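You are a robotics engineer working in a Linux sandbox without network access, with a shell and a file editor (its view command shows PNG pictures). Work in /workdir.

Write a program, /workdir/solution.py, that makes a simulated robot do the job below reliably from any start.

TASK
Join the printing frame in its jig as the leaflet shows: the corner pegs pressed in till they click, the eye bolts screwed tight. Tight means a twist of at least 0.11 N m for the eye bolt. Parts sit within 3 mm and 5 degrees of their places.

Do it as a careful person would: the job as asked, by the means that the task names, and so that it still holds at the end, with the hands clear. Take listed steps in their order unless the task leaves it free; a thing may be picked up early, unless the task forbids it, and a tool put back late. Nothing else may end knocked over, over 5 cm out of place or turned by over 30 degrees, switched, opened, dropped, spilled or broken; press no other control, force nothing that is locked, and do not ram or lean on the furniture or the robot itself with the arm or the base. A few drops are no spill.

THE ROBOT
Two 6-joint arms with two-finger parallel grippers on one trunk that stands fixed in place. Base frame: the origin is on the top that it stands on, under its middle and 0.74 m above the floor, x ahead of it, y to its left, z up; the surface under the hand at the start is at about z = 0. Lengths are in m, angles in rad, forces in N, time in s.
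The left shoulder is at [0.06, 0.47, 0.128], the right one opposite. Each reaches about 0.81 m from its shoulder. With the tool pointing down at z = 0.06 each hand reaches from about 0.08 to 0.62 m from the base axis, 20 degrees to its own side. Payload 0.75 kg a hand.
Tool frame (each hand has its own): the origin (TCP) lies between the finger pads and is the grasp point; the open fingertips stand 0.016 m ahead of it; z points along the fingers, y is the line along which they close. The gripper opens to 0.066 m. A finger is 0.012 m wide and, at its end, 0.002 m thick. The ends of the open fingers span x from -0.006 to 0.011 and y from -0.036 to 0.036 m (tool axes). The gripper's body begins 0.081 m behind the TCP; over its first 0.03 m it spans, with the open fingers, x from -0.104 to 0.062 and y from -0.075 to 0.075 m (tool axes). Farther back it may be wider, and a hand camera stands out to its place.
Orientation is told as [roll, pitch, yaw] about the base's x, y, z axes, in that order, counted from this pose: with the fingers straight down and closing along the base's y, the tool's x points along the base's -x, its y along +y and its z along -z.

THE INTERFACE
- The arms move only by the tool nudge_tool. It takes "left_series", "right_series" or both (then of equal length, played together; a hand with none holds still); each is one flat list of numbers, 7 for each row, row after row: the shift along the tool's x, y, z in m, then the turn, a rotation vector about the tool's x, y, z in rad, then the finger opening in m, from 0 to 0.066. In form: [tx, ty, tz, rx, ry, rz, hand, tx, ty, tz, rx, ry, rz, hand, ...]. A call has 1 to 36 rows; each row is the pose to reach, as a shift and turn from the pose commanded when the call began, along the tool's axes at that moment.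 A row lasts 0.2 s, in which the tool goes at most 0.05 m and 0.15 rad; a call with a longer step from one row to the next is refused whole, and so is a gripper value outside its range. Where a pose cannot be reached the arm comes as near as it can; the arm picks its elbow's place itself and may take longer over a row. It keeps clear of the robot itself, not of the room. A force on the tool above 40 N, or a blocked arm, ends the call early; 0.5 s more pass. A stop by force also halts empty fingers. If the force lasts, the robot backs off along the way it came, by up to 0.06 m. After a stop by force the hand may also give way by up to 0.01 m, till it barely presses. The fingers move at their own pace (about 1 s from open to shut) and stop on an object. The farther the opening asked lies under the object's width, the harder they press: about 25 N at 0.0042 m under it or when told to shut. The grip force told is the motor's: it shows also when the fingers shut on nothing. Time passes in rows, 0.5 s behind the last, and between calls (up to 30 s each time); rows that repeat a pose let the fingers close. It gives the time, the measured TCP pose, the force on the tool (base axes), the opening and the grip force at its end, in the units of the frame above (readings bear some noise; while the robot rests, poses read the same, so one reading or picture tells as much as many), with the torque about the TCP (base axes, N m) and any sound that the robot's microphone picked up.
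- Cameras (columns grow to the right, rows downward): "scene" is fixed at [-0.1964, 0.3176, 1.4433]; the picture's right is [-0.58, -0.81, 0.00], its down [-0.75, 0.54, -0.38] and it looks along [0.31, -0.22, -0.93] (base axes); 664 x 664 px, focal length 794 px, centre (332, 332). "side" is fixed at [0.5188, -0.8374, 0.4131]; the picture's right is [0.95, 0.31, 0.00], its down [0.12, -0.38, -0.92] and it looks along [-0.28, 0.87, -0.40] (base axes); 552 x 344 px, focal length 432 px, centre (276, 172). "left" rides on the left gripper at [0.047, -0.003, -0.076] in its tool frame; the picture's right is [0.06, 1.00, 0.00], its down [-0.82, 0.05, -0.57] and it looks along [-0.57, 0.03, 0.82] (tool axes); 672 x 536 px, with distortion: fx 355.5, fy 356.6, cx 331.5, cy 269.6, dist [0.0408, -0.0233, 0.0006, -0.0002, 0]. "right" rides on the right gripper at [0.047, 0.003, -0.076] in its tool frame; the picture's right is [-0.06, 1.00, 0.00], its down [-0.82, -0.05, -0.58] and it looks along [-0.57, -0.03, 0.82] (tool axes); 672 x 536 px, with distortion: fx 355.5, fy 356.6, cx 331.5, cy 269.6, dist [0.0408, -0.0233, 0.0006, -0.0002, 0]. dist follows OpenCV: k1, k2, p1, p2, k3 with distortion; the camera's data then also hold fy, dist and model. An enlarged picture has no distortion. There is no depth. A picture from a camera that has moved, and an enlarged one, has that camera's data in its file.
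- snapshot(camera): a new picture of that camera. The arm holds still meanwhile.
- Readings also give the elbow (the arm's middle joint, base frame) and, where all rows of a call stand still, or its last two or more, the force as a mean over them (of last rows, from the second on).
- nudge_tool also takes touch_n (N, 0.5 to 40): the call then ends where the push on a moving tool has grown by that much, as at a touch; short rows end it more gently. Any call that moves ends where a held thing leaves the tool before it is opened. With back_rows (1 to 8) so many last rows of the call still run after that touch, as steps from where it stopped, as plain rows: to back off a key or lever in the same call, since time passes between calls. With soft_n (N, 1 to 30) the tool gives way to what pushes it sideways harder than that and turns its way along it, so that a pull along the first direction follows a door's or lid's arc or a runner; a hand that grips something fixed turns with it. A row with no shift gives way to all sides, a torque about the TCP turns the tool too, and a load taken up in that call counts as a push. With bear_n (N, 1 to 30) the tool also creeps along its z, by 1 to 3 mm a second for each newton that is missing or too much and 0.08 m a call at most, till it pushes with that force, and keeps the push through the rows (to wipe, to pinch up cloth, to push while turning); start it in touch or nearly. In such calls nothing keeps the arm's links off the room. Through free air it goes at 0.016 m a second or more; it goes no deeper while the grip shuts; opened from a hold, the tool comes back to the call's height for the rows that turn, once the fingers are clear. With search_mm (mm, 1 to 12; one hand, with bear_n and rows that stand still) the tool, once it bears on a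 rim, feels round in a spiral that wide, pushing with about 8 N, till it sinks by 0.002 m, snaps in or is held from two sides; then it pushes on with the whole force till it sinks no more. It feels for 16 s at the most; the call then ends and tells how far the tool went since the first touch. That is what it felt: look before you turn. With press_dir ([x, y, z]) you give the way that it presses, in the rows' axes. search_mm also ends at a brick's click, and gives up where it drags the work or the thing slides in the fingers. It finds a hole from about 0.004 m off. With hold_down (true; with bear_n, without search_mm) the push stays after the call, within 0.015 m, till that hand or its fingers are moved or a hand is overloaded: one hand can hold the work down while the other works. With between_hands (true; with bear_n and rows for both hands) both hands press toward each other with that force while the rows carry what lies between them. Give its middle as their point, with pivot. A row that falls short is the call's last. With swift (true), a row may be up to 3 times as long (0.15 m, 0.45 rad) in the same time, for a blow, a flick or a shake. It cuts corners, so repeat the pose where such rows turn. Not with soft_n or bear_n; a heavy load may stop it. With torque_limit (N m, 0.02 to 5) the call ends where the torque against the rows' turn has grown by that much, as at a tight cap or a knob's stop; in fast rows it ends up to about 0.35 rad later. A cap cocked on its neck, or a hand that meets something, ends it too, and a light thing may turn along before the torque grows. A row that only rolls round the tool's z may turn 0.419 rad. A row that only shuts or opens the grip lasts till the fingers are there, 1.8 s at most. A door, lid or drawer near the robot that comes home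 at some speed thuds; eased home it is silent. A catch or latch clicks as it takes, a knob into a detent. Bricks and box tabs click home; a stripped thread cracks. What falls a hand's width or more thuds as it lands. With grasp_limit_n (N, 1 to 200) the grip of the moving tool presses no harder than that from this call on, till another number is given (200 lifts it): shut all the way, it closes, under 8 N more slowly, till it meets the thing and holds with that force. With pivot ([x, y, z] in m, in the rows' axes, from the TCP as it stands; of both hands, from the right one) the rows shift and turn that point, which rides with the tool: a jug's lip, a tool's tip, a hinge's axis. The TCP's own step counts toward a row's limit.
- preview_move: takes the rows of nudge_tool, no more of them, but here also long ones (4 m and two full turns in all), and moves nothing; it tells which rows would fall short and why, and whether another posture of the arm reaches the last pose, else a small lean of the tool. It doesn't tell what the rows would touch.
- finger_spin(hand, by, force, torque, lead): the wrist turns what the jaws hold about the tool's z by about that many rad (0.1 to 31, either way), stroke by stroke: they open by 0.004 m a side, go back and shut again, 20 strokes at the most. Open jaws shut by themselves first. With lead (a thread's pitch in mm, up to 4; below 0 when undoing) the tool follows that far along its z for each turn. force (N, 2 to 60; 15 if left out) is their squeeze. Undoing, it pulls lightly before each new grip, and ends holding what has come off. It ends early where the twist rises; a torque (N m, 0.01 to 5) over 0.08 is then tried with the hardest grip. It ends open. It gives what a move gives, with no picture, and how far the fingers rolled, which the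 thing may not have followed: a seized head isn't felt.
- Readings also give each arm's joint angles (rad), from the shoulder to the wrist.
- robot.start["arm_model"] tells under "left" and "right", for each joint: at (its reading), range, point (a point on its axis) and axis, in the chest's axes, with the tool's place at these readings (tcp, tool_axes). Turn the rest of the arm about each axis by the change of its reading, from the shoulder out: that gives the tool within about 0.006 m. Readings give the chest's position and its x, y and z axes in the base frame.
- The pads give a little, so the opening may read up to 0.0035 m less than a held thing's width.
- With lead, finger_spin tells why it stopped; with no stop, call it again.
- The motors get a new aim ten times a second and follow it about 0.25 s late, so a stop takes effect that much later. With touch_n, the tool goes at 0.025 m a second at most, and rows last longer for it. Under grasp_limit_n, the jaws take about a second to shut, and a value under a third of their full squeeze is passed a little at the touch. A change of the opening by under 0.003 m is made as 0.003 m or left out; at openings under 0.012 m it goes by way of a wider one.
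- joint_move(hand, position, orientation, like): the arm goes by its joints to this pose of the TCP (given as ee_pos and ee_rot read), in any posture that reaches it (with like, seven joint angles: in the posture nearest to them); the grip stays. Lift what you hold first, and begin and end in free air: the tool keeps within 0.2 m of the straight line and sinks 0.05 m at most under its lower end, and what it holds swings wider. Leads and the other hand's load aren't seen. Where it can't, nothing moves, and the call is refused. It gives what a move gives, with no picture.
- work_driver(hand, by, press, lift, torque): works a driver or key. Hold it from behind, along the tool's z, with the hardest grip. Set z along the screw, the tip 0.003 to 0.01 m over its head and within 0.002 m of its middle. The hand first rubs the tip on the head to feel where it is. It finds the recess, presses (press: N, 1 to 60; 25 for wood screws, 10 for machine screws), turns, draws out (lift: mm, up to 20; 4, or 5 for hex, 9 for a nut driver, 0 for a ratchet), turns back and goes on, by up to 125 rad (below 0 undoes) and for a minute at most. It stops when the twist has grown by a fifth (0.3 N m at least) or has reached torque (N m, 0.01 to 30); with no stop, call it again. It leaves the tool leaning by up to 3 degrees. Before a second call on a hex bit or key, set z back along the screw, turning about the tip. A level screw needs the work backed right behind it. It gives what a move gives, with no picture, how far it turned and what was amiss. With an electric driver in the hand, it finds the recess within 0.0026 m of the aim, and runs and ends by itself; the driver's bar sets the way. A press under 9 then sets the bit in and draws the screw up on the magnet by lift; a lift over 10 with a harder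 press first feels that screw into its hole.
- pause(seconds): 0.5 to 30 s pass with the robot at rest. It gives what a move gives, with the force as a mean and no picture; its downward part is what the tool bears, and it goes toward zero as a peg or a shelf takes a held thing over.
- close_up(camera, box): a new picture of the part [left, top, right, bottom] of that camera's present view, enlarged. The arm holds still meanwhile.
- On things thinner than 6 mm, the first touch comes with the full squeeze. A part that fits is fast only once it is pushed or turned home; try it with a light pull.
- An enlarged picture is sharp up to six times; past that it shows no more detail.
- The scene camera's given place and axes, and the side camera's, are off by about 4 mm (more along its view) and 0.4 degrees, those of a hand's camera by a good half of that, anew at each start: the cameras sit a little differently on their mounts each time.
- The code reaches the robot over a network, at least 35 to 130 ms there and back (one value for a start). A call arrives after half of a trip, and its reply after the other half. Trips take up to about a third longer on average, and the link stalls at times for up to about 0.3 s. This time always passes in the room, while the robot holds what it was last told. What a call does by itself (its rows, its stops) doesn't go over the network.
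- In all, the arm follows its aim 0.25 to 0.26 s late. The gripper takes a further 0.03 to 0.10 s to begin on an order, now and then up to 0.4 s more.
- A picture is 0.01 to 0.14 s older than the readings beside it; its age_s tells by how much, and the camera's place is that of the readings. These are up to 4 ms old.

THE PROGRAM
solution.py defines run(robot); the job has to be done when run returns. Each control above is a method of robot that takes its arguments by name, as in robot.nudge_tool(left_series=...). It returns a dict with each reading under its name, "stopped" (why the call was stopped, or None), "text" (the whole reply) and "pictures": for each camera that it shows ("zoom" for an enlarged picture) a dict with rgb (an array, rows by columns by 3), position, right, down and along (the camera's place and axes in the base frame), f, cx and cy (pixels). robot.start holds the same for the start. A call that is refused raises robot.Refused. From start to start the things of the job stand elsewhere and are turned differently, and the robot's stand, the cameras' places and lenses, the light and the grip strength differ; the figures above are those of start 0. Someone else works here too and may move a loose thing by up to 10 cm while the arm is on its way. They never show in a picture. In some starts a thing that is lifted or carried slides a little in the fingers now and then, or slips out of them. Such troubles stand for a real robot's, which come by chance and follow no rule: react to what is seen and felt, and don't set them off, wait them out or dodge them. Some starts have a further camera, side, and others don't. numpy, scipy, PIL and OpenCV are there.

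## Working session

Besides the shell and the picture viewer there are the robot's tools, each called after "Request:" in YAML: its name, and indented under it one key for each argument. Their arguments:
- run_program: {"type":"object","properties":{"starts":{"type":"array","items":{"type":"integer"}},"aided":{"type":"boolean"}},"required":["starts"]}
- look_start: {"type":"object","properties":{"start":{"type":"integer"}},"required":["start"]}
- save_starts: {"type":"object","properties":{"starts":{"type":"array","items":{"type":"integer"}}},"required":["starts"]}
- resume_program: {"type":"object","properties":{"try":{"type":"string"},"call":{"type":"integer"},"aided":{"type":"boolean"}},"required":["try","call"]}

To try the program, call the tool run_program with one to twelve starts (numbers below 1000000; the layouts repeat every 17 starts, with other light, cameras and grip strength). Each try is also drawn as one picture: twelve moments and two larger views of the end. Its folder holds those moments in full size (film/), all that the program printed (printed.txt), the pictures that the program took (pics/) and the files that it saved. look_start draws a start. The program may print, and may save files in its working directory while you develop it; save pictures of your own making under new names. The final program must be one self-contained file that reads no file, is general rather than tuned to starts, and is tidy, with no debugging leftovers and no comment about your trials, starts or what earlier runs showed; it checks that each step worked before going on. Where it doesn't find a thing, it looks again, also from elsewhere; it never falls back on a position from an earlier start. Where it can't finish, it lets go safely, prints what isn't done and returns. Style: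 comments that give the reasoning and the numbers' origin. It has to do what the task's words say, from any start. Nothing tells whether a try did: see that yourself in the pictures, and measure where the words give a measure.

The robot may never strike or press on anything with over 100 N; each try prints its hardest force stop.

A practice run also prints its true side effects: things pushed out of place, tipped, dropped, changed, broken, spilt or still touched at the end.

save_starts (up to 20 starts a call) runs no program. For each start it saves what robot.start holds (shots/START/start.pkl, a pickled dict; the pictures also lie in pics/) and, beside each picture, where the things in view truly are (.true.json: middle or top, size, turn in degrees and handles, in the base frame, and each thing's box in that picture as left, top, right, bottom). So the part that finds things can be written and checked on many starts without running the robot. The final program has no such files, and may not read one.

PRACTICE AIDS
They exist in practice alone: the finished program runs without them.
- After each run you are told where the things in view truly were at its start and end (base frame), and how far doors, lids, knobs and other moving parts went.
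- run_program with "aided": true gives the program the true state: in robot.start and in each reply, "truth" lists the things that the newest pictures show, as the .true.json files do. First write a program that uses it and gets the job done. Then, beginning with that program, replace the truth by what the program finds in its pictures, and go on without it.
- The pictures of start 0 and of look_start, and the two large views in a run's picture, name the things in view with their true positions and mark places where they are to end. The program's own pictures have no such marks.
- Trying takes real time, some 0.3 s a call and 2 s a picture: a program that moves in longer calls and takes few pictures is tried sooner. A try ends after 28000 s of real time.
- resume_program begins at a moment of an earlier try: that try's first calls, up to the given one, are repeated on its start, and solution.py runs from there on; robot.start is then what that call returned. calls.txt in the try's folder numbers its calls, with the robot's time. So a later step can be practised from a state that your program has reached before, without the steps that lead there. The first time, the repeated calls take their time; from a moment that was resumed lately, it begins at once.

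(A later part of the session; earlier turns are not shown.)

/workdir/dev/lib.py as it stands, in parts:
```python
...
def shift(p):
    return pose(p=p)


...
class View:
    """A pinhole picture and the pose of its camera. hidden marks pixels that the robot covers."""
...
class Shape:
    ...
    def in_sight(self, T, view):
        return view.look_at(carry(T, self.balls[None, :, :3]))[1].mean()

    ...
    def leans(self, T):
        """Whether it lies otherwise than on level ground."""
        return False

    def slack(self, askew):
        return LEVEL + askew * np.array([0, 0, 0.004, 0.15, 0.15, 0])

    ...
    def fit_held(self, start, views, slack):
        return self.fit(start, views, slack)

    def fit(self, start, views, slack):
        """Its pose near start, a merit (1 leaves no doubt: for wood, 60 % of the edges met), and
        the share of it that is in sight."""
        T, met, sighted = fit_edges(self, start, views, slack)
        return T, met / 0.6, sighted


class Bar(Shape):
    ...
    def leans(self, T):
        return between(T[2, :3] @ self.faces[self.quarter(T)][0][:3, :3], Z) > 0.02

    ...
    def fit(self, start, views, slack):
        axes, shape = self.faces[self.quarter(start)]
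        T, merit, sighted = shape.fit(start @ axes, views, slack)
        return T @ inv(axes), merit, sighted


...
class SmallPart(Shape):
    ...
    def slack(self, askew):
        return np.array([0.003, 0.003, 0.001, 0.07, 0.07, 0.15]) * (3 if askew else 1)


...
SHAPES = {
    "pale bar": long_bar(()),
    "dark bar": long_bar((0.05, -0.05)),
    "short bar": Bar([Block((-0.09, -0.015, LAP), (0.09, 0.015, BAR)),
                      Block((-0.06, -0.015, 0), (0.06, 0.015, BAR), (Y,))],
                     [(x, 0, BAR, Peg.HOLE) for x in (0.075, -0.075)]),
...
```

```bash
cd /workdir/dev; cat parts/l_job.py; cat x_job.py; for k in 1 2 3; do tail -12 ../runs/034_start$k/log.txt | cut -c1-200; done
```

```text
# ---------------------------------------------------------------- the job

TIGHT = 0.33  # N m as read: three times what is asked, as the wrist's own friction shows in it
PATIENCE = 8  # setbacks at one step before the job is given up


class Place:
    """Where one part belongs, the part once it is there, and whether it has been made fast."""

    def __init__(self, name, kind, T):
        self.name, self.kind, self.T = name, kind, T
        self.thing, self.fast = None, False


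def places(J):
    """The leaflet's steps, for a jig at J. Each bar goes halfway between its stop and its mates."""
    sides = (("left", -1), ("right", 1))
    yield Place("dark long bar", "dark bar", J @ flat(0, 0.0753, BOARD, 0))
    yield Place("pale long bar", "pale bar", J @ flat(0, -0.0753, BOARD, 0))
    for side, x in sides:
        yield Place(f"{side} short bar", "short bar", J @ flat(0.1053 * x, 0, BOARD, np.pi / 2))
    for (side, x), (end, y) in itertools.product(sides, (("far", 1), ("near", -1))):
        yield Place(f"{end} {side} peg", "peg", J @ shift((0.105 * x, 0.075 * y, TOP)))
    for side, x in sides:
        yield Place(f"{side} eye bolt", "bolt", J @ shift((0.05 * x, 0.075, TOP)))


def standing(point):
    return [flat(*point, yaw) for yaw in rad(range(0, 360, 15))]


class Job(Handler):
    def __init__(self, robot):
        super().__init__(robot)
        self.places = []

    def prepare(self):
        plan = self.survey()
        self.room.chart(plan)
        self.whole.T[:3, 3] = plan.eye
        self.room.spot(plan)
        self.room.finish_chart()
        for arm in self.arms:
            self.calibrate(arm)
        self.places = list(places(self.room.jig.T))
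        self.search([])

    def loose(self, *kinds):
        return [thing for thing in self.room.of_kind(*kinds) if not thing.mounted]

    def part_for(self, place):
        if not self.loose(place.kind):
            raise Setback(f"a {place.kind} is missing")
        return min(self.loose(place.kind), key=lambda thing: norm(thing.middle - place.T[:3, 3]))

    def hole(self, place):
        """The top of a peg's or bolt's hole, where the bars have really come to lie."""
        holes = np.vstack([carry(bar.T, bar.shape.holes[:, :3]) for bar in self.room.things if bar.mounted])
        return holes[norm(holes - place.T[:3, 3], axis=1).argmin()]

    def goals(self, place):
        if place.kind in SMALL:
            return standing(place.T[:3, 3] - Z * SHAPES[place.kind].ENTRY)
        return [place.T, place.T @ flat(0, 0, 0, np.pi)]

    # ---- bars

    def clear(self, place, but):
        """Move off the jig what lies in a bar's way, or would be too near it to be picked up."""
        bar = Thing(place.kind, place.T)
        for thing in self.loose(*{other.kind for other in self.places}):
            points = thing.points[self.room.ground.board_distance(thing.points) < -0.005]
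            if thing is not but and (bar.distance(points) < (0.03 if thing.kind in SMALL else 0.012)).any():
                planner = Planner(self.room, self.arms, thing)
                goals = [T for other in self.places if other.kind == thing.kind for T in self.goals(other)]
                self.lay_down(self.take(thing, lambda: planner.by_stopover(goals)))

    def lay_bar(self, place):
        thing = self.part_for(place)
        self.clear(place, thing)
        goals = self.goals(place)
        hold, _ = self.bring(self.fetch(thing, goals), goals)
        self.seat_bar(hold.arm, hold.goal)
        self.let_go(hold.arm, hold.release)
        thing.T = hold.goal
        self.examine(hold.arm, thing)
        ends = thing.shape.holes[:2, :3]
        if norm(carry(thing.T, ends) - carry(hold.goal, ends), axis=1).max() > 0.0028:
            raise Setback(f"the {place.name} has come to lie beside its place")
        place.thing, place.fast, thing.mounted = thing, True, True

    # ---- pegs

    def sight_hole(self, place, views, held):
        """Correct a place by its hole's dark rim: the frame has 2 mm of play in the jig."""
        views = [view.without(held.bodies(), 3) for view in views]
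        fits = [fit_edges(Mouth(held.shape.HOLE), place.T, views, LEVEL, first=step)
                for step in (np.zeros(3), *circle(6) * 0.002)]
        T, met, sighted = best_of(fits)
        if met > 0.7 and sighted > 0.5:
            place.T = shift(T[:3, 3])

    def set_small(self, place):
        """Stand a peg or a bolt in its hole, deep enough to stay there by itself.

        A bolt has to be within 0.7 mm of the hole's middle; if it misses, it tries round about.
        """
        place.T = shift(self.hole(place))
        thing = self.part_for(place)
        if thing.T[2, 2] < 0.97 or norm(thing.T[:2, 3] - place.T[:2, 3]) > 0.004:
            hold = self.fetch(thing, self.goals(place))
            arm, tries = hold.arm, [np.zeros(3)] * 3
            if thing.kind == "bolt":
                self.check_hold(arm)
                self.stand_up(arm)
                tries += [*circle(5) * 0.0009, *circle(7) * 0.0016]
            for aside in tries:
                hold, views = self.bring(hold, self.goals(place))
                self.sight_hole(place, views, thing)
                goal = pose(hold.goal[:3, :3], place.T[:3, 3] - Z * thing.shape.ENTRY + aside)
                try:
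                    if self.insert(arm, goal):
                        break
                except Setback:
                    if arm.width > 0.004:
                        raise
                    break  # it has slipped, maybe into the hole: the next look tells
            else:
                raise Setback(f"the {place.name} won't go into its hole")
            self.let_go(arm, hold.release)
        height = np.clip(thing.T[2, 3] - TOP, -thing.shape.SHANK, -0.004) + TOP
        thing.T = flat(*place.T[:2, 3], height, heading(thing.T[:3, 0]))
        place.thing, thing.mounted = thing, True

    def confirm(self, arm, place):
        """See that the part does stand in its hole, and how; if not, it counts as loose again."""
        thing, views = place.thing, self.views(arm, place.thing)
        start = flat(*place.T[:2, 3], thing.T[2, 3], heading(thing.T[:3, 0]))
        starts = [start @ flat(0, 0, up, yaw) for up in (0, 0.003, -0.003, -0.006, -0.009)
                  for yaw in rad(range(0, 180, 30 if thing.kind == "bolt" else 180))]
        T, merit, _ = best_of(thing.shape.fit(T, views, (0.0005, 0.0005, 0.003, 0.03, 0.03, 0.2)) for T in starts)
        if merit < 0.72 or norm((carry(T, thing.shape.middle) - place.T[:3, 3])[:2]) > 0.004:
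            place.thing, thing.mounted = None, False
            raise Setback(f"the {place.name} doesn't stand in its hole")
        thing.T = T

    def press(self, place):
        """Press a peg home with the shut fingers' ends, harder and harder until it snaps.

        It stands 6 mm proud on its catch, but 10 mm if it is caught on the lower bar.
        """
        thing, planner = place.thing, Planner(self.room, self.arms, place.thing)
        top = place.T[:3, 3] + Z * (Peg.LENGTH - Peg.SHANK)
        poses = [(arm, upright(top, yaw, tilt)) for arm in self.arms for yaw in rad(range(0, 360, 30))
                 for tilt in (0, 0.15, 0.3)]
        arm, H = min(poses, key=lambda entry: planner.strain(*entry))
        self.use(arm)
        arm.opening = 0.03
        arm.travel(above(H))
        self.confirm(arm, place)
        for _ in range(4):
            arm.grip(0)
            arm.settle(above(H, 0.02), 0.001)
            arm.lower(H)
            for force in (12, 17, 21, 24, 27, 29, 31, 33, 35, 37, 39):
                proud = arm.push(H, force)
                if ("snap" in arm.reply["text"] or arm.reply["stopped"] or proud < 0.002
                        or arm.read("force")[2] > (15 if proud > 0.0095 else 35)):  # it stops at 40 N
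                    break
            for _ in range(2):
                proud = arm.push(H, min(force, 24)) if 0.001 < proud < 0.0095 else proud
            arm.step(above(H, max(proud, 0) + 0.008), free=False)
            if proud < 0.0025:
                break
            if proud > 0.0085:
                self.coax(arm, above(H, proud))
        arm.step(above(H))
        if abs(proud) > 0.0025:
            raise Setback(f"the {place.name} won't go home")
        thing.T, place.fast = shift(top - Z * Peg.LENGTH), True

    def coax(self, arm, top):
        """Take a caught peg by its head and feel round for the lower bar's hole."""
        arm.grip(0.03)
        arm.settle(above(top, -0.009), 0.001)
        arm.grip(0)
        height = arm.hand[2, 3]
        for _ in range(3):
            if arm.hand[2, 3] > height - 0.0025:
                arm.bear(5, search_mm=3)
        arm.grip(0.03)
        arm.step(above(top, 0.01), free=False)

    # ---- bolts

    def swing_path(self, arm, tip, outward, lean):
        """Poses of the hand that bring the held bolt's tip to a wall, leaning by that much, and
        keep it there while the bolt comes upright."""
        excess = swing_angle(arm.in_hand) - SWUNG
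        end = flat(*tip, heading(outward * excess) + np.pi / 2)
        path = [shift(-(outward + Z) * 0.003 * left) @ end @ pose(turn(X * left * np.clip(excess, -lean, lean)))
                @ inv(swung(arm.in_hand, SWUNG + left * excess))
                for left in np.linspace(1, 0, 3 + int(abs(excess) / 0.25))]
        return [shift(outward * 0.008) @ path[0]] + path

    def stand_up(self, arm):
        """Swing a bolt, held by the rim of its eye, to point along the fingers: its tip is set
        against a side of the frame, which the jig holds, and the hand goes round it."""
        ways = []
        bars = [thing for thing in self.room.things if thing.mounted and thing.kind not in SMALL]
        for bar, side, along, lean in itertools.product(bars, (1, -1), (0, 0.025, -0.025), (0.7, 0.85, 1.0)):
            tip, outward = carry(bar.T, (along, side * (WIDTH / 2 + 0.0027), BAR - 0.008)), side * bar.T[:3, 1]
            path = self.swing_path(arm, tip, outward, lean)
            poses = [above(path[0]), *path, above(path[-1])]
            ease = min(map(arm.ease, poses))
            if ease > 0:
                joints = np.array([arm.true.solve(H) for H in poses])
                room = self.room.clearance(np.vstack([arm.balls(q) for q in joints]))
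                if room > 0.005 and np.abs(np.diff(joints, axis=0)).max() < 0.5:
                    ways.append((min(ease, 0.4) - 0.3 * lean - norm(tip - arm.hand[:3, 3]) / 2, path, outward))
        if not ways:
            raise Setback("there is no room to stand a bolt up")
        _, path, outward = max(ways, key=lambda way: way[0])
        arm.travel(above(path[0]))
        arm.look()
        for H in [above(path[0], 0.015), *path]:
            arm.step(H, free=False)
        trim = arm.trim.copy()  # what is learnt while pushing sideways doesn't hold in free air
        arm.settle(path[-1], 0.0007)
        arm.trim, arm.in_hand = trim, swung(arm.in_hand)
        arm.step(shift(outward * 0.004) @ path[-1], free=False)
        arm.rise(0.03)

    def screw(self, place):
        """Turn a standing bolt home by half turns, holding its eye by the faces.

        Its thread has a pitch of 1 mm, so the last 6.5 mm of its shank take some 13 strokes.
        """
        thing, hole = place.thing, place.T[:3, 3]
        arm = max(self.arms, key=lambda arm: arm.ease(upright(hole + 0.04 * Z, 0)))
        first, last, limit = -2.0, np.pi - 2.0, 2.9  # rolls of the wrist: a stroke, and its reserve

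        def at(roll, z):
            H = upright((*hole[:2], z), 0)
            return H @ pose(turn(Z * (roll - arm.reach(H @ OFF_AXIS)[5]))) @ OFF_AXIS

        def twist():
            return abs(arm.read("wrist_torque")[2])

        def facing():
            """The first roll at which the fingers face the eye."""
            roll = arm.reach(upright(hole + 0.02 * Z, 0))[5] - heading(thing.T[:3, 0])
            return first - 0.3 + (roll - first + 0.3) % np.pi

        self.use(arm)
        arm.opening = 0.04  # the open fingers go round the eye
        arm.travel(at(facing() + 1, hole[2] + 0.05))
        self.confirm(arm, place)
        z, lowest = (tip + EyeBolt.HEAD - 0.003 for tip in (thing.T[2, 3], hole[2] - EyeBolt.SHANK))
        arm.step(at(facing(), hole[2] + 0.04))
        for _ in range(22):
            roll = facing()
            arm.step(at(roll, z), free=False)
            arm.settle(at(roll, z), 0.001)
            if not 0.002 < arm.grip(0) < 0.009:
                raise Setback(f"the fingers missed the {place.name}")
            # A call's aim scatters with the turn in it, so the hand is centred anew twice on the way.
            for goal in np.linspace(roll, last, 2 + int((last - roll) / 1.2))[1:]:
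                arm.step(at(arm.q[5], z - 0.001), free=False)
                rows = np.linspace(arm.aim, np.r_[arm.aim[:5], goal], 2 + int(abs(goal - arm.aim[5]) / 0.1))
                if arm.send(rows[1:], torque_limit=0.1)["stopped"] or twist() > 0.13:
                    break
            # The twist grows over the last 0.4 rad, and then the collar stands on its seat.
            for ahead, goal in enumerate(np.arange(arm.q[5], limit, 0.025)[1:]):
                if not (arm.reply["stopped"] or 0 < ahead < 6 or twist() > 0.1) or place.fast:
                    break
                arm.step(at(goal, z - 0.001), free=False)
                place.fast = twist() > TIGHT
            z = max(lowest, z - (arm.q[5] - roll) / (2 * np.pi) * 0.001)
            thing.T = flat(*hole[:2], z + 0.003 - EyeBolt.HEAD, heading(arm.hand[:3, 0]))
            arm.grip(0.04)
            if place.fast:
                break
        arm.rise(0.025)
        if not place.fast:
            raise Setback(f"the {place.name} doesn't get tight")

    # ---- the whole

    def work(self):
        for place in self.places:
            if not place.thing:
                (self.set_small if place.kind in SMALL else self.lay_bar)(place)
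            if not place.fast:
                (self.press if place.kind == "peg" else self.screw)(place)


def run(robot):
    job, setbacks = Job(robot), collections.Counter()
    while max(setbacks.values(), default=0) < PATIENCE:
        try:
            if job.places:
                job.recover()
            else:
                job.prepare()
            job.work()
            break
        except Setback as setback:
            print(f"Setback: {setback}.")
            setbacks[sum(place.fast for place in job.places)] += 1
    job.retire()
    left = [place.name for place in job.places if not place.fast]
    print("The frame is joined." if job.places and not left else f"Not done: {', '.join(left) or 'all of it'}.")


_run=run
def run(robot):
    import sys,traceback,glob,time;sys.path.insert(0,'/workdir/dev');import spy
    st=spy.install(globals(),robot)
    try:
        if robot.start['clock']>1:
            f=min(glob.glob('/workdir/runs/*/ck_*.pkl'),key=lambda f:abs(float(f.split('ck_')[1][:-4])-spy.key(robot.start)));print(f,spy.key(robot.start))
            job,todo=spy.load(globals(),robot,f)
            J=globals()['Job'];globals()['Job']=lambda r:job;spy.STATE['Job']=J
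            if todo[0]=='work': spy.STATE['skip']=1
        _run(robot)
    except Exception as e:
        spy.log(traceback.format_exc());print('END',repr(e))
    print('calls',st['calls'],'cpu %.0f'%time.process_time())
    r=f(*a,**k)
  File "solution.py", line 1972, in take
    self.examine(arm, thing)
    ~~~~~~~~~~~~^^^^^^^^^^^^
  File "/workdir/dev/spy.py", line 49, in examine
    try: return f(s,arm,t,*a,**k)
                ~^^^^^^^^^^^^^^^^
  File "solution.py", line 1926, in examine
    room.refuted += [thing] * (thing.merit < 1)
                    ~~~~~~~~^~~~~~~~~~~~~~~~~~~
TypeError: can't multiply sequence by non-int of type 'numpy.bool'

    r=f(*a,**k)
  File "solution.py", line 1972, in take
    self.examine(arm, thing)
    ~~~~~~~~~~~~^^^^^^^^^^^^
  File "/workdir/dev/spy.py", line 49, in examine
    try: return f(s,arm,t,*a,**k)
                ~^^^^^^^^^^^^^^^^
  File "solution.py", line 1926, in examine
    room.refuted += [thing] * (thing.merit < 1)
                    ~~~~~~~~^~~~~~~~~~~~~~~~~~~
TypeError: can't multiply sequence by non-int of type 'numpy.bool'

    r=f(*a,**k)
  File "solution.py", line 1962, in take
    self.examine(self.hover(thing.middle, 0.07), thing)
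    ~~~~~~~~~~~~^^^^^^^^^^^^^^^^^^^^^^^^^^^^^^^^^^^^^^^
  File "/workdir/dev/spy.py", line 49, in examine
    try: return f(s,arm,t,*a,**k)
                ~^^^^^^^^^^^^^^^^
  File "solution.py", line 1926, in examine
    room.refuted += [thing] * (thing.merit < 1)
                    ~~~~~~~~^~~~~~~~~~~~~~~~~~~
TypeError: can't multiply sequence by non-int of type 'numpy.bool'
```

```bash
cd /workdir/dev; cat ed.py; cat spy.py; cat sb lg; cat vs.py
```

```text
import glob,re
def rep(old,new,count=1):
    hits=[f for f in glob.glob('/workdir/dev/parts/*.py') if old in open(f).read()]
    assert len(hits)==1,(hits,old[:80])
    s=open(hits[0]).read();assert count==0 or s.count(old)==count,(s.count(old),old[:80])
    open(hits[0],'w').write(s.replace(old,new))
def redef(name,new,cls=None):
    """replace a def/class (top level, or a method of cls) by new text"""
    for f in glob.glob('/workdir/dev/parts/*.py'):
        s=open(f).read();start=0
        if cls:
            m=re.search(r'^class %s\b'%cls,s,re.M)
            if not m: continue
            start=m.start()
        ind='    ' if cls else ''
        m=re.compile(r'^(%s@\w+\n)?%s(def|class) %s\b'%(ind,ind,name),re.M).search(s,start)
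        if not m: continue
        e=re.compile(r'\n+(?=^ {0,%d}[^ \n])|\n*\Z'%len(ind),re.M).search(s,m.end())
        new=new.strip('\n')
        open(f,'w').write(s[:m.start()]+new+s[e.start():] if new else s[:m.start()]+s[e.end():]);return
    raise KeyError(name)
"""dev logging: spy.install(globals(), robot)"""
import sys,time,pickle,os,traceback
import numpy as np,cv2
np.set_printoptions(suppress=True,precision=1,linewidth=200)
F=None;N=[0];STATE={}
def log(*a):
    print(*a,file=F,flush=True)
def install(G,robot,keep=True):
    global F
    F=open('log.txt','w');os.makedirs('v',exist_ok=True)
    globals().update({k:v for k,v in G.items() if not k.startswith('__') and k not in('run','log')})
    calls=[0];state=STATE;state['G']=G
    for name in('nudge_tool','joint_move','snapshot','close_up','pause','finger_spin'):
        def w(f=getattr(robot,name),name=name):
            def g(**k):
                r=f(**k);calls[0]+=1
                if r.get('truth'): state['truth']=r['truth'];state.setdefault('all',{}).update({(t['name'],tuple(t.get('centre',()))):t for t in r['truth']})
                t=[l for l in r['text'].split('\n') if not l.startswith(('left_','right_','clock','chest','left joints allow','right joints allow'))]
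                t=' '.join(t)
                if name not in('snapshot','close_up') and (r['stopped'] or any(x in t.lower() for x in('heard','sound','click','thud','crack','slid','slip'))): log('    TEXT#%d'%calls[0],t[:400])
                return r
            return g
        try: setattr(robot,name,w())
        except Exception as e: log('nowrap',e)
    def wrap_(cls,name,after=None,before=None):
        if not hasattr(cls,name): return
        f=getattr(cls,name)
        def g(*a,**k):
            c=before(*a,**k) if before else None
            r=f(*a,**k)
            if after: after(r,c,*a,**k)
            return r
        setattr(cls,name,g)
    wrap_(Arm,'step',lambda r,c,s,T,free=True,push=0:log('      #%d %s'%(calls[0],'push%.0f'%push if push else 'step'),s.side[0],'z%.1f'%(T[2,3]*1e3),gap(T,s.hand)*1e3,'F',s.read('force'),'M%.0f'%(s.read('wrist_torque')[2]*100),'w%.1f'%(s.width*1e3),'' if free else '*'))
    wrap_(Arm,'learn',before=lambda s,c,n:log('    innov',s.side,gap(s.hand@s.mount,c)*1e3))
    wrap_(Arm,'grip',lambda r,c,s,o,**k:log('    #%d grip %.1f -> %.1f'%(calls[0],o*1e3,r*1e3),s.read('gripper_force'),'moved',gap(c,s.hand)*1e3),lambda s,*a,**k:s.hand)
    wrap_(Arm,'lower',lambda r,c,s,*a,**k:log('    lower left %.1f'%(r*1e3)))
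    wrap_(Arm,'travel',before=lambda s,T,*a,**k:log('    #%d travel'%calls[0],s.side,T[:3,3]*1e3,'tilt %.2f'%tilt_of(T)))
    wrap_(Lookout,'views',lambda r,c,*a,**k:state.update(views=r))
    def shot(tag,shape,T,T0,arm):
        vs=state['views'];N[0]+=1;im=np.vstack([overlay(v,shape,T,300,1.25) for v in vs])
        cv2.putText(im,'%d %s'%(N[0],tag),(3,14),0,.45,(255,255,0));cv2.imwrite('v/%03d.jpg'%N[0],im[...,::-1])
        if keep: pickle.dump(dict(tag=tag,views=[(cv2.imencode('.png',v.rgb)[1],cv2.imencode('.png',v.hidden)[1],v.focal,v.centre,v.T) for v in vs],T=T,T0=T0,H=arm.hand,w=arm.width),open('v/%03d.pkl'%N[0],'wb'))
        return N[0]
    for c in(Shape,Peg,EyeBolt): wrap_(c,'fit',lambda r,c,*a,**k:state.update(merit=r[1:],best=max(r[1],state.get('best',0)),n=state.get('n',0)+1))
    wrap_(EyeBolt,'fit_held',lambda r,c,*a,**k:state.update(merit=r[1:],n=state.get('n',0)+1))
    def examine(s,arm,t,*a,f=Handler.examine,**k):
        T0=t.T;state['n']=0
        try: return f(s,arm,t,*a,**k)
        finally: log('  examine',t.kind,gap(T0@shift(t.shape.middle),t.T@shift(t.shape.middle))*1e3,'merit %.2f/%.2f'%(t.merit,state['merit'][0]),'nv',len(t.views),'askew'*bool(t.askew),'n',state['n'],'v',shot('ex '+t.kind,t.shape,t.T,T0,arm))
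    Handler.examine=examine
    def confirm(s,arm,p,f=Job.confirm):
        t=p.thing;T0=t.T;state['best']=0
        try: return f(s,arm,p)
        finally: log('  confirm',gap(T0,t.T)*1e3,'z%.1f'%(t.T[2,3]*1e3),'merit %.2f'%state['best'],'v',shot('cf '+t.kind,t.shape,t.T,T0,arm))
    Job.confirm=confirm
    wrap_(Job,'sight_hole',lambda r,c,s,p,*a:log('  hole',gap(c,p.T)[:2]*1e3),lambda s,p,*a:p.T)
    def pre(s,arm,*a): state['n']=0;return arm.in_hand
    wrap_(Handler,'check_hold',lambda r,g,s,arm,*a:log('  in hand',gap(np.eye(4),arm.in_hand@inv(g))*1e3,'merit %.2f %.2f'%state['merit'],'n',state['n'],'v',shot('in '+arm.held.kind,arm.held.shape,arm.hand@arm.in_hand,arm.hand@g,arm)),pre)
    JF=open('joints.txt','w')
    wrap_(Arm,'step',lambda r,c,s,T,free=True,push=0:print(int(s.side=='left'),int(free),*['%.5f'%x for x in np.r_[c,s.true.solve(T),s.aim,s.q,s.chain.joints(s.read('joint angles')),s.trim.ravel(),s.read('force'),s.read('wrist_torque')]],file=JF,flush=True),lambda s,*a,**k:np.r_[s.q,s.aim])
    def truth(kind,p):
        n={'pale bar':'pale long bar','dark bar':'dark long bar','peg':'corner peg','bolt':'eye bolt'}.get(kind,kind)
        c=[t for t in state.get('truth',[]) if t['name']==n]
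        if c: t=min(c,key=lambda t:norm(np.array(t['centre'])-p));return np.array(t['centre'])*1e3,(np.array(t['centre'])-p)*1e3,t.get('yaw'),t.get('tilt')
    wrap_(Handler,'take',lambda h,c,s,t,*a:log(' took',h.arm.side,h.width,'tilts %.2f %.2f'%(tilt_of(t.T@h.grasp),tilt_of(h.goal@h.grasp)),'to',h.goal[:3,3]*1e3),lambda s,t,*a:log(' #%d TAKE'%calls[0],t.kind,t.middle*1e3,'cpu %.0f'%time.process_time()))
    for n in('seat_bar','let_go','lay_down','lay_bar','set_small','press','recount','screw','stand_up','insert','put_aside','search','coax','drag','hover'):
        wrap_(Job,n,before=lambda *a,n=n,**k:log(' #%d %s'%(calls[0],n.upper()),getattr(a[1],'name','') if len(a)>1 else ''))
    def recover(s,f=Job.recover):
        if state.pop('skip',0): return
        checkpoint(s,'recover');f(s)
        for t in s.room.things: log('    thing',t.kind,t.middle*1e3,'%.2f'%t.merit,t.mounted,truth(t.kind,t.middle))
    Job.recover=recover
    wrap_(Job,'set_small',before=lambda s,p:p.name in('far left peg','left eye bolt') and checkpoint(s,'work'))
    wrap_(Arm,'bear',lambda r,c,s,*a,**k:log('    bear',gap(c,s.hand)*1e3),lambda s,*a,**k:s.hand)
    wrap_(Arm,'send',lambda r,c,s,*a,**k:'torque_limit' in k and log('      #%d turn %.2f'%(calls[0],s.q[5]),'F',s.read('force'),'M',s.read('wrist_torque')*100,'w%.1f'%(s.width*1e3)))
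    def keep_plan(v,c,s):
        state['plans']=state.get('plans',0)+1;pickle.dump(dict(views=[(cv2.imencode('.jpg',v.rgb,[1,97])[1],cv2.imencode('.png',v.hidden)[1],v.focal,v.centre,v.T)],truth=dict(state.get('all',{}))),open('plan%d.pkl'%state['plans'],'wb'))
    wrap_(Lookout,'survey',keep_plan,lambda s:state.update(all={}))
    def sb(s,*a): Exception.__init__(s,*a);log('#%d SETBACK'%calls[0],*a,'@',' < '.join(f.name for f in traceback.extract_stack()[::-1] if f.name not in('g','sb','examine'))[:70])
    Setback.__init__=sb
    state['calls']=calls;state['truthof']=truth
    return state
def overlay(view,shape,T,size=400,pad=1.15,gamma=.7):
    m=carry(T,shape.middle);c=view.project(m);r=shape.radius*pad*view.scale(m)
    if r>330 and shape.radius>.05: r=336;c=np.array([336,268.])
    k=size/2/r
    M=np.array([[k,0,size/2-k*c[0]],[0,k,size/2-k*c[1]]])
    im=cv2.warpAffine(view.rgb,M,(size,size),flags=cv2.INTER_CUBIC);im=(255*(im/255.)**gamma).astype('u1')
    hid=cv2.warpAffine(view.hidden,M,(size,size),flags=0)>0;im[hid,2]=np.minimum(im[hid,2].astype(int)+40,255)
    if 0: s=shape.skins[FINE];e=s[abs((unit(s[:,3:])*unit(carry(inv(T),view.eye)-s[:,:3])).sum(1))<.13][::3]
    else: e=shape.edges(carry(inv(T),view.eye))
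    for u in np.clip((view.project(carry(T,e[:,:3]))-c)*k+size/2,-99,999): cv2.circle(im,(int(u[0]*16),int(u[1]*16)),14,(255,0,0),-1,cv2.LINE_AA,4)
    return im

def save(G,job,robot,name):
    class P(pickle.Pickler):
        def persistent_id(s,o):
            if o is robot: return ('robot',0)
            if isinstance(o,type) and o.__name__ in G and o.__module__==G['Arm'].__module__: return ('cls',o.__name__)
            if isinstance(o,G['Shape']): return ('shape',[k for k,v in G['SHAPES'].items() if v is o][0])
    P(open(name,'wb')).dump(job);log('CHECKPOINT',name,STATE['calls'])
def load(G,robot,name):
    class U(pickle.Unpickler):
        def persistent_load(s,p): return robot if p[0]=='robot' else G[p[1]] if p[0]=='cls' else G['SHAPES'][p[1]]
    return U(open(name,'rb')).load()
def key(r): return r['left_ee_pos'][1]+r['right_ee_pos'][1]+r['clock']/100
def checkpoint(job,*todo):
    r=job.robot.pause(seconds=.5);save(STATE['G'],(job,todo),job.robot,'ck_%.4f.pkl'%key(r));
#!/bin/bash
# sb RUN N [before] [after]: context of the N-th setback
f=$(ls /workdir/runs/*$1/log.txt); n=$(grep -n SETBACK $f | sed -n "$2p" | cut -d: -f1)
sed -n "$((n-${3:-12})),$((n+${4:-0}))p" $f | grep -v -e innov -e CHECKP -e ' thing ' | sed 's/  */ /g; s/\[ /[/g; s/ \]/]/g; s/ < work.*//' | cut -c1-${5:-150}
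#!/bin/bash
grep -v -e ' step ' -e innov -e ' travel ' /workdir/runs/*$1/log.txt | sed 's/  */ /g' | cut -c1-${2:-200}
import sys,cv2,numpy as np,glob
ims=[]
for a in sys.argv[1:]:
    if 'start' in a: run=glob.glob('/workdir/runs/*'+a)[0];continue
    lo,hi=(a.split('-')*2)[:2] if '-' in a else (a,a)
    for k in range(int(lo),int(hi)+1):
        im=cv2.imread(run+'/v/%03d.jpg'%k)
        if im is not None: ims.append(im)
c=min(5,len(ims))
while len(ims)%c: ims.append(ims[0]*0)
cv2.imwrite('/tmp/a.png',np.vstack([np.hstack(ims[i:i+c]) for i in range(0,len(ims),c)]))
```

```bash
cd /workdir/dev; grep -v "^ *File\|^    " ../runs/034_start2/log.txt | cut -c1-220 | tail -40
```

```text
 #41 SEARCH 
 #41 LAY_BAR dark long bar
 #41 TAKE bolt [316.   91.3  29. ] cpu 23
 #41 HOVER 
  examine bolt [  -2.3    5.6   -0.  -172.7  303.1  235.6] merit 0.69/1.07 nv 1 askew n 28 v 1
  examine bolt [   0.8    0.5  -13.1  133.3 -267.7 -216.5] merit 0.79/1.29 nv 2 askew n 28 v 2
  examine bolt [0. 0. 0. 0. 0. 0.] merit 0.79/0.43 nv 2 askew n 7 v 3
Traceback (most recent call last):
TypeError: can't multiply sequence by non-int of type 'numpy.bool'
```

```bash
cd /workdir/dev; ./py vs.py 034_start2 1-3; ./ll 034_start2 30 2>/dev/null | grep -e travel | tail -4
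```

```text
(no output)
```

View /tmp/a.png

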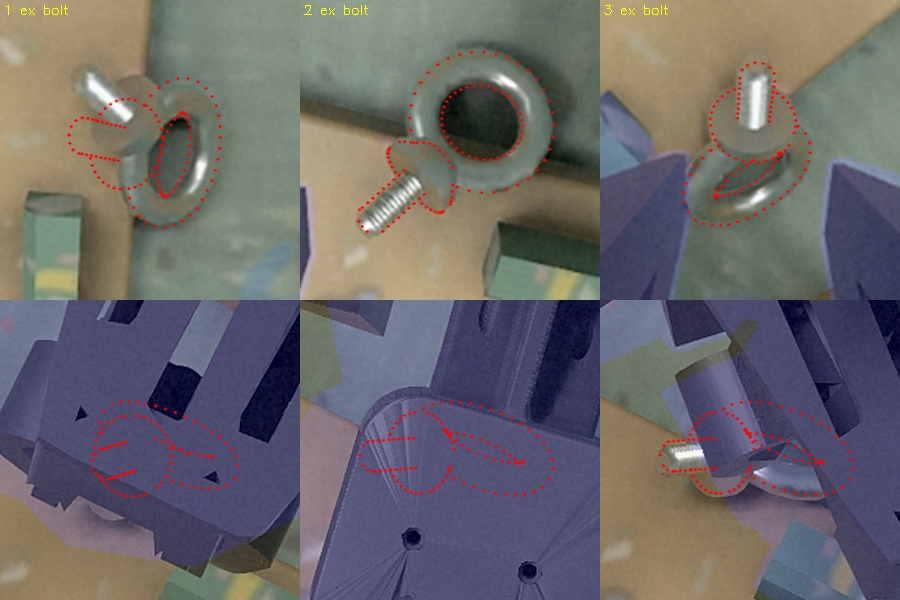

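```bash
cd /workdir/dev; cat vt.py; cat > t_tmp.py <<'E'
from lib import *
import glob,pickle
def load(f):
    d=pickle.load(open(f,'rb'));vs=[]
    for a,b,fo,c,T in d['views']:
        v=View(cv2.imdecode(a,1),fo,c,T);v.hidden=cv2.imdecode(b,0);vs.append(v)
    return d,vs
sh=SHAPES['bolt']
for f in sorted(glob.glob('/workdir/runs/034_*/v/*.pkl')):
    d,vs=load(f)
    if d['tag']!='ex bolt':continue
    T=d['T'];vs=[v for v in vs if sh.in_sight(T,v)>.2]
    if not vs: print(f,'none');continue
    s=sh.slack(False)
    out=[]
    for o in [(0,0,0),(.03,0,0),(0,.03,0),(-.02,-.02,0)]:
        out.append('%.2f/%.2f'%(sh.fit(shift(o)@T,vs,s)[1],sh.fit_held(shift(o)@T,vs,s/3)[1]))
    print(f[14:],len(vs),int(sh.leans(T)),*out)
E
./py t_tmp.py
```

```text
from lib import *
import lib,sys,glob,pickle,time,spy
spy.__dict__.update({k:v for k,v in lib.__dict__.items() if not k.startswith('__')})
from spy import overlay
np.set_printoptions(suppress=True,precision=2,linewidth=190)
def loadv(f):
    d=pickle.load(open(f,'rb'));vs=[]
    for rgb,hid,fo,c,T in d['views']:
        v=View(cv2.imdecode(rgb,1),fo,c,T);v.hidden=cv2.imdecode(hid,0);vs.append(v)
    d['views']=vs;d['f']=f;return d
def allv(pat,tag):
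    for f in sorted(glob.glob('/workdir/runs/%s/v/*.pkl'%pat)):
        if tag in pickle.load(open(f,'rb'))['tag']: yield loadv(f)
def sheet(ims,cols,out='/tmp/a.png'):
    ims=list(ims)
    while len(ims)%cols: ims.append(ims[0]*0)
    cv2.imwrite(out,np.vstack([np.hstack(ims[i:i+cols]) for i in range(0,len(ims),cols)])[...,::-1])
034_start0/v/034.pkl 1 0 1.40/0.90 -0.02/0.38 -0.00/0.38 -0.02/0.29
034_start0/v/038.pkl 2 0 1.27/1.00 0.01/0.20 0.02/0.28 0.04/0.80
034_start0/v/039.pkl 2 0 1.25/1.16 0.00/0.18 0.03/0.21 0.04/0.47
034_start0/v/040.pkl 1 0 1.30/1.11 -0.01/0.19 0.00/0.27 0.00/0.70
034_start1/v/007.pkl 1 0 1.04/1.23 0.00/0.22 -0.00/0.22 0.00/0.23
034_start1/v/008.pkl 1 0 0.91/0.97 0.06/0.47 -0.00/0.11 0.00/0.25
034_start2/v/001.pkl 1 1 0.74/0.81 0.05/0.43 0.02/0.29 0.04/0.24
034_start2/v/002.pkl 1 1 0.90/1.38 0.10/0.59 0.00/0.35 0.03/0.43
034_start2/v/003.pkl 2 1 0.28/1.28 0.00/0.23 0.00/0.59 0.05/0.14
034_start3/v/040.pkl 1 0 0.98/1.14 0.04/0.37 -0.03/0.37 0.01/0.32
034_start3/v/042.pkl 2 0 1.17/1.28 0.00/0.34 -0.00/0.16 0.00/0.36
034_start3/v/043.pkl 2 0 1.19/1.26 0.01/0.34 -0.00/0.15 0.01/0.32
034_start3/v/044.pkl 2 0 0.68/1.12 -0.00/0.41 -0.00/0.10 -0.03/0.18
034_start3/v/045.pkl 2 0 0.78/1.11 0.02/0.51 0.03/0.08 0.01/0.13
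034_start3/v/046.pkl 2 0 0.65/1.06 0.00/0.45 -0.00/0.18 -0.01/0.22
034_start3/v/047.pkl 1 0 0.85/1.14 -0.05/0.38 -0.00/0.23 -0.00/0.15
034_start3/v/048.pkl 1 0 0.85/0.89 -0.03/0.30 -0.00/0.15 -0.00/0.13
034_start3/v/052.pkl 2 1 1.10/1.07 -0.03/0.41 -0.00/0.13 0.24/0.47
034_start3/v/053.pkl 1 1 1.32/1.16 0.03/0.67 -0.01/0.31 0.20/0.59
034_start3/v/054.pkl 2 1 1.13/1.15 0.03/0.22 -0.00/0.27 0.28/0.44
034_start3/v/055.pkl 2 1 1.21/1.32 -0.02/0.36 0.00/0.28 0.21/0.66
034_start3/v/056.pkl 1 1 0.60/1.32 -0.06/0.55 0.00/0.20 0.26/0.63
034_start3/v/057.pkl 2 1 0.75/1.18 -0.02/0.55 -0.01/0.13 0.08/0.55
034_start3/v/058.pkl 2 1 1.22/1.37 -0.03/0.35 0.00/0.25 0.19/0.58
034_start3/v/059.pkl 1 0 1.09/1.22 0.03/0.50 0.06/0.29 -0.00/0.23
034_start3/v/060.pkl 2 0 1.06/1.17 0.05/0.36 -0.00/0.15 -0.00/0.16
034_start3/v/062.pkl 1 0 1.32/1.27 -0.00/0.43 -0.00/0.39 0.01/0.42
034_start3/v/063.pkl 1 0 0.90/1.32 0.00/0.40 -0.05/0.49 0.00/0.42
034_start3/v/064.pkl 2 0 0.63/1.12 0.08/0.47 0.08/0.20 -0.00/0.21
034_start3/v/065.pkl 2 0 0.60/1.16 -0.00/0.48 0.06/0.14 0.00/0.23
```

```bash
cd /workdir/dev; ./lg 034_start1 170 | grep -v "^ *File\|^    " | head -60
```

```text
 #41 SEARCH 
 #41 LAY_BAR dark long bar
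 #41 TAKE dark bar [264.3 297.1 12. ] cpu 18
 examine dark bar [ 0. 0.1 -0. -0. -0. 0.2] merit 1.60/1.60 nv 3 n 4 v 1
 lower left -0.2
 #54 grip 0.0 -> 29.2 26.8 moved [ 0.1 0.2 -0.8 -3.8 -1.4 1.1]
 took left 0.03 tilts 0.25 0.25 to [402.8 -1. 12. ]
 TEXT#57 stopped in row 14 (left hand): the held thing left the tool; the commanded pose is now the measured one
CHECKPOINT ck_0.9850.pkl [58]
 #58 PUT_ASIDE 
 #60 grip 0.0 -> 0.0 21.4 moved [ 0.1 0. 0.1 0. -0. -0. ]
 #60 PUT_ASIDE 
 #61 RECOUNT 
 #79 SEARCH 
 thing short bar [ 271.5 -274.3 12. ] 1.67 False (array([ 278., -273., 12.]), array([6.5, 1.3, 0. ]), -99.0, 0)
 thing short bar [ 358.2 -207.3 12. ] 1.67 False (array([ 365., -206., 12.]), array([6.8, 1.3, 0. ]), -92.0, 0)
 thing peg holder [ 328.4 -371.7 15. ] 1.61 False (array([ 335., -370., 15.]), array([ 6.6, 1.7, -0. ]), -90.0, 0)
 thing pale bar [218.9 206.1 12. ] 1.59 False (array([227., 207., 12.]), array([ 8.1, 0.9, -0. ]), 179.0, 0)
 thing bolt holder [326.9 369.4 12. ] 1.57 False None
 thing bolt [277. 444.8 7.6] 1.37 False (array([286., 446., 7.]), array([ 9. , 1.2, -0.6]), 160.0, 100)
 thing bolt [283.4 -71.6 20.6] 1.29 False (array([291., -72., 19.]), array([ 7.6, -0.4, -1.6]), 26.0, 100)
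 thing peg [ 221.3 -161.9 7.9] 1.18 False (array([ 229., -160., 8.]), array([7.7, 1.9, 0.1]), -108.0, 79)
 thing peg [ 206.2 -111.7 7.8] 1.16 False (array([ 213., -109., 14.]), array([6.8, 2.7, 6.2]), -178.0, 113)
 thing peg [ 189.1 -149.9 7.9] 1.12 False (array([ 196., -148., 8.]), array([6.9, 1.9, 0.1]), 42.0, 79)
 thing peg [ 468. -382. 7.9] 0.99 False (array([ 474., -381., 8.]), array([6. , 1. , 0.1]), -36.0, 79)
 thing dark bar [271.2 269.8 41.7] 1.52 False (array([280., 271., 36.]), array([ 8.8, 1.2, -5.7]), 60.0, 0)
 #79 LAY_BAR dark long bar
 #79 TAKE dark bar [271.2 269.8 41.7] cpu 54
 #79 HOVER 
 examine dark bar [ 0.7 0.8 -5.2 22.5 -5.2 1.6] merit 1.50/1.50 nv 3 n 31 v 2
 examine dark bar [-0. 0. -0. 0. -0. 0.1] merit 1.49/1.49 nv 3 n 4 v 3
 lower left 0.4
 #95 grip 0.0 -> 29.2 26.6 moved [ 0.1 0. -0. 0. -0. -0. ]
 took left 0.03 tilts 0.25 0.25 to [402.8 -1. 12. ]
 in hand [-0.6 0.2 0.1 -9.5 -1.3 2.6] merit 1.54 0.61 n 3 v 4
 #101 SEAT_BAR 
 lower left 1.9
 in hand [ 0.3 -0. 0. 0.1 -0.4 2.6] merit 1.54 0.55 n 4 v 5
 #118 LET_GO 
 #119 grip 40.0 -> 40.2 0.0 moved [-0.6 -0.7 0.2 -2.1 2.5 -2. ]
 examine dark bar [ 0.2 -0. -0. 0. 0. -1. ] merit 1.61/1.61 nv 2 n 2 v 6
 #124 LAY_BAR pale long bar
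 #124 TAKE bolt [283.4 -71.6 20.6] cpu 59
 examine bolt [-0.3 0.1 0.1 7.8 23.9 3.5] merit 1.13/0.88 nv 2 n 18 v 7
 lower left -0.1
 #142 grip 0.0 -> 28.2 26.7 moved [-0.9 0.6 0.3 3.5 4.2 2.1]
 took right 0.028 tilts 0.03 0.00 to [150.6 -77.1 11. ]
 #144 LAY_DOWN 
 lower left 1.7
 #153 LET_GO 
 #154 grip 38.0 -> 38.2 0.2 moved [0.1 0.1 0.1 1.7 1.1 0. ]
 examine bolt [ 2.8 1. -2.5 33.7 26.6 -28.2] merit 0.89/0.67 nv 1 n 21 v 8
 #159 TAKE peg [ 206.2 -111.7 7.8] cpu 68
 examine peg [ -0.4 1.3 4.9 -260.1 -435. 61.9] merit 1.14/0.95 nv 2 askew n 14 v 9
 examine peg [ -0.1 0.1 -0.2 -5.7 -23.9 5. ] merit 1.16/1.16 nv 3 askew n 14 v 10
 lower left -0.3
 #175 grip 0.0 -> 16.4 27.2 moved [ 0.3 0.3 0.6 2.5 -1.4 -0.2]
 took right 0.018 tilts 0.32 0.26 to [ 142.5 -105.9 4.7]
 #177 LAY_DOWN 
 lower left 0.2
```

```bash
cd /workdir/dev; ./lg 034_start1 170 | grep -v "^ *File\|^    " | sed -n '61,70p'; echo; ./lg 034_start3 150 | grep -v "^ *File\|^    \| thing " | grep -n -B12 SETBACK | cut -d- -f2- | cut -c1-130 | tail -95
```

```text
 #186 LET_GO 
 #187 grip 28.0 -> 28.4 0.1 moved [ 0. -0. -0.3 -1.9 -1. 1.5]
 examine peg [-0. -1.2 -1.8 0.1 -9.7 -2.1] merit 1.25/1.25 nv 1 n 2 v 11
 #192 TAKE pale bar [218.9 206.1 12. ] cpu 79
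 examine pale bar [0. 0. 0. 0. 0. 0.] merit 1.59/0.22 nv 1 n 29 v 12
Traceback (most recent call last):

 took right 0.018 tilts 0.54 0.80 to [407.9 107.2 21. ]
 in hand [-2.9 -0.1 1.7 0.4 61.8 0.7] merit 1.02 0.43 n 3 v 22
 hole [0. 0.]
 #267 INSERT 
 lower left 13.0
 TEXT#280 the right tool went since the first touch: [-0.0002, 0.0055, -0.0052] stopped in row 3 (right hand): it sank and bears a
 bear [-0.2 5.2 -5.1 1.9 3. 4. ]
 TEXT#281 the right tool went since the first touch: [0.0004, 0.0072, -0.0118] stopped in row 3 (right hand): it sank and bears ag
 bear [ 0. 9.6 -11.5 30.8 4.9 20.9]
 #281 LET_GO 
 #282 grip 28.0 -> 28.0 0.1 moved [ 0. -0. -0.1 -0. -0.7 -0.8]
 #285 PRESS far left peg
86:#291 SETBACK the far left peg doesn't stand in its hole @ confirm < confirm < press < work < run < run < <module> < _run_code <
-
 #923 grip 0.0 -> 5.2 33.1 moved [ 0.6 0.2 0.3 1.5 -3.9 0.9]
 TEXT#925 stopped in row 3 (left hand): the torque grew by the amount asked; the commanded pose is now the measured one
 #925 turn -1.82 F [-0.1 -0.1 0.5] M [ 8. 0. -3.] w5.2
 #940 grip 40.0 -> 40.6 0.1 moved [ -0.1 0.1 -0.1 -0.7 -1.8 -51. ]
 #941 SET_SMALL right eye bolt
 #941 TAKE bolt [276. 161.7 7. ] cpu 164
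 #941 HOVER 
 examine bolt [-0.5 0. -0.2 12.1 61.1 13. ] merit 1.12/1.02 nv 3 askew n 28 v 52
 examine bolt [-0.3 -0.5 1.5 -1.4 1.8 3.8] merit 1.21/1.05 nv 3 askew n 28 v 53
 lower left 0.2
 #962 grip 0.0 -> 14.0 32.9 moved [ 0.1 -0.1 -0.4 1.1 -1.8 -0.1]
 #963 grip 19.0 -> 18.9 0.0 moved [-0. 0. -0.1 -0. 0. -0. ]
337:#963 SETBACK the fingers missed a bolt @ take < fetch < set_small < work < run < run < <module> < _run_code < _
-
 #971 PUT_ASIDE 
 #972 RECOUNT 
 #990 SEARCH 
 #990 SET_SMALL right eye bolt
 #990 TAKE bolt [275.1 161.2 8.2] cpu 191
 #990 HOVER 
 examine bolt [ 1.5 1.6 -3.3 4.3 -53. -43.9] merit 1.15/1.11 nv 2 askew n 21 v 54
 examine bolt [-0.8 -1. 3.5 27.2 38.4 36.7] merit 1.17/1.21 nv 3 askew n 28 v 55
 examine bolt [ 0. -0.1 0. 2.8 -14.4 -2.2] merit 1.04/1.11 nv 3 askew n 28 v 56
 lower left -0.3
 #1015 grip 0.0 -> 14.0 33.1 moved [-0. 0.9 0.1 7.6 -2.5 -0.3]
 #1016 grip 19.0 -> 18.9 0.0 moved [-0. 0.1 -0.2 0.6 0.8 0. ]
352:#1016 SETBACK the fingers missed a bolt @ take < fetch < set_small < work < run < run < <module> < _run_code < _
```

```bash
cd /workdir/dev; ./py vs.py 034_start3 20-23 53; cp /tmp/a.png /tmp/b.png; ./py vs.py 034_start3 56-60; ./sb 034_start3 1 42 0 170
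```

```text
 #255 step r z8.9 [0.9 0.1 -0.2 0.4 -2.9 1.2] F [0.4 0.3 0.8] M4 w31.8 *
 lower left -0.2
 #256 step r z5.9 [1.1 0. -0.2 0.3 -3. 0.7] F [0.4 0.7 1.2] M1 w31.8 
 #257 step r z5.9 [0.2 -0.3 -0.6 -1.1 -0.6 -0.3] F [1.5 1.4 -1.7] M-1 w31.8 
 #258 step r z5.9 [0.2 -0.3 -0.6 -1.1 -0.6 -0.3] F [0.5 0. 0.3] M3 w31.8 
 #259 step r z5.9 [0.2 -0.2 -0.5 -1.1 -0.6 -0.3] F [0.6 0.8 -0.4] M1 w31.8 
 #260 grip 0.0 -> 16.2 33.2 moved [0.1 0.1 0.1 -0.5 -1.9 -0.1]
 #261 step r z17.5 [0.3 -0.2 -1.4 -1.9 2.9 -1.7] F [-0.4 0.4 -1.9] M-7 w16.2 *
 #262 step r z50.9 [0.9 -0.5 -1.6 -4.1 -0.8 0.8] F [0.2 0. -1.3] M-2 w16.2 
 took right 0.018 tilts 0.54 0.80 to [407.9 107.2 21.]
 #262 travel right [407.9 111.2 90.8] tilt 0.80
 #265 step r z90.8 [0.2 -1. -1.6 -3. 4.3 -2.3] F [-2.1 -2.5 0.3] M6 w16.2 
 in hand [-2.9 -0.1 1.7 0.4 61.8 0.7] merit 1.02 0.43 n 3 v 22
 hole [0. 0.]
 #267 INSERT 
 #268 step r z71.1 [-1.2 -0.3 -0.9 -5.6 3.8 1.3] F [-3.6 -4.2 -0.3] M-4 w16.2 
 #269 step r z67.1 [-0.7 0.2 -0.4 -0.6 -4.3 6.] F [0.9 1.2 0.3] M2 w16.2 
 #270 step r z67.1 [0. -0.6 -0.9 0.1 1. 1.7] F [0. -0.4 -0.4] M-3 w16.2 
 #271 step r z67.1 [0.5 0.1 2.3 3.7 2.6 -1.8] F [-1.9 -2.3 -0.1] M-1 w16.2 
 #272 step r z67.1 [0.1 -1. -1.6 -5.6 1. -3.2] F [0.7 0.8 2.4] M5 w16.2 
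 #273 step r z67.1 [0.5 0.3 1.4 -0.6 -0.4 -3.4] F [-2.2 -1.7 -0.9] M-7 w16.2 
 #274 step r z67.1 [-1.2 0. -1.8 1.7 4.1 -0.9] F [0.6 0.4 -0.4] M-4 w16.2 
 #275 step r z67.1 [0.1 0.3 2.5 -1.5 -0.5 -1.1] F [-1.8 -2.7 0.] M-1 w16.2 
 #276 step r z66.6 [-0.9 0.1 -0.3 2. 1.1 1.5] F [1.5 1.4 1.3] M3 w16.2 *
 #277 step r z63.7 [-1.2 0.1 -1.3 -3.2 5.4 1.6] F [-2.2 -3.4 0.6] M-3 w16.2 *
 #278 step r z60.8 [-0.9 0.4 1.7 -2. 2.4 2.9] F [1.3 0.6 -0.1] M1 w16.2 *
 #279 step r z57.8 [-0.4 1.8 4.2 8.8 4.4 -3.6] F [-0.3 -0.3 6.] M4 w16.2 *
 lower left 13.0
 TEXT#280 the right tool went since the first touch: [-0.0002, 0.0055, -0.0052] stopped in row 3 (right hand): it sank and bears again, or is held from two sides; the com
 bear [-0.2 5.2 -5.1 1.9 3. 4.]
 TEXT#281 the right tool went since the first touch: [0.0004, 0.0072, -0.0118] stopped in row 3 (right hand): it sank and bears again, or is held from two sides; the comm
 bear [0. 9.6 -11.5 30.8 4.9 20.9]
 #281 LET_GO 
 #282 grip 28.0 -> 28.0 0.1 moved [0. -0. -0.1 -0. -0.7 -0.8]
 #283 step r z53.4 [-1.1 -0.6 -5.1 -7.4 4.7 2.9] F [-0.5 0.6 -1.5] M-2 w28.0 *
 #284 step r z65.4 [-1.4 -0.5 -5.6 -8. 6.7 4.6] F [0.6 0.6 -2.4] M-8 w28.0 *
 #285 step r z90.4 [-1.7 0.1 -3.6 -6. 5. 7.8] F [2. 2.7 -0.6] M3 w28.0 *
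 #285 PRESS far left peg
 #287 travel left [407.9 107.2 93.] tilt 0.00
 #289 step l z93.0 [0.3 -0. 0.9 -0.4 -2.7 1.5] F [-2.5 1.5 0.3] M0 w29.9 
#291 SETBACK the far left peg doesn't stand in its hole @ confirm < confirm < press
```

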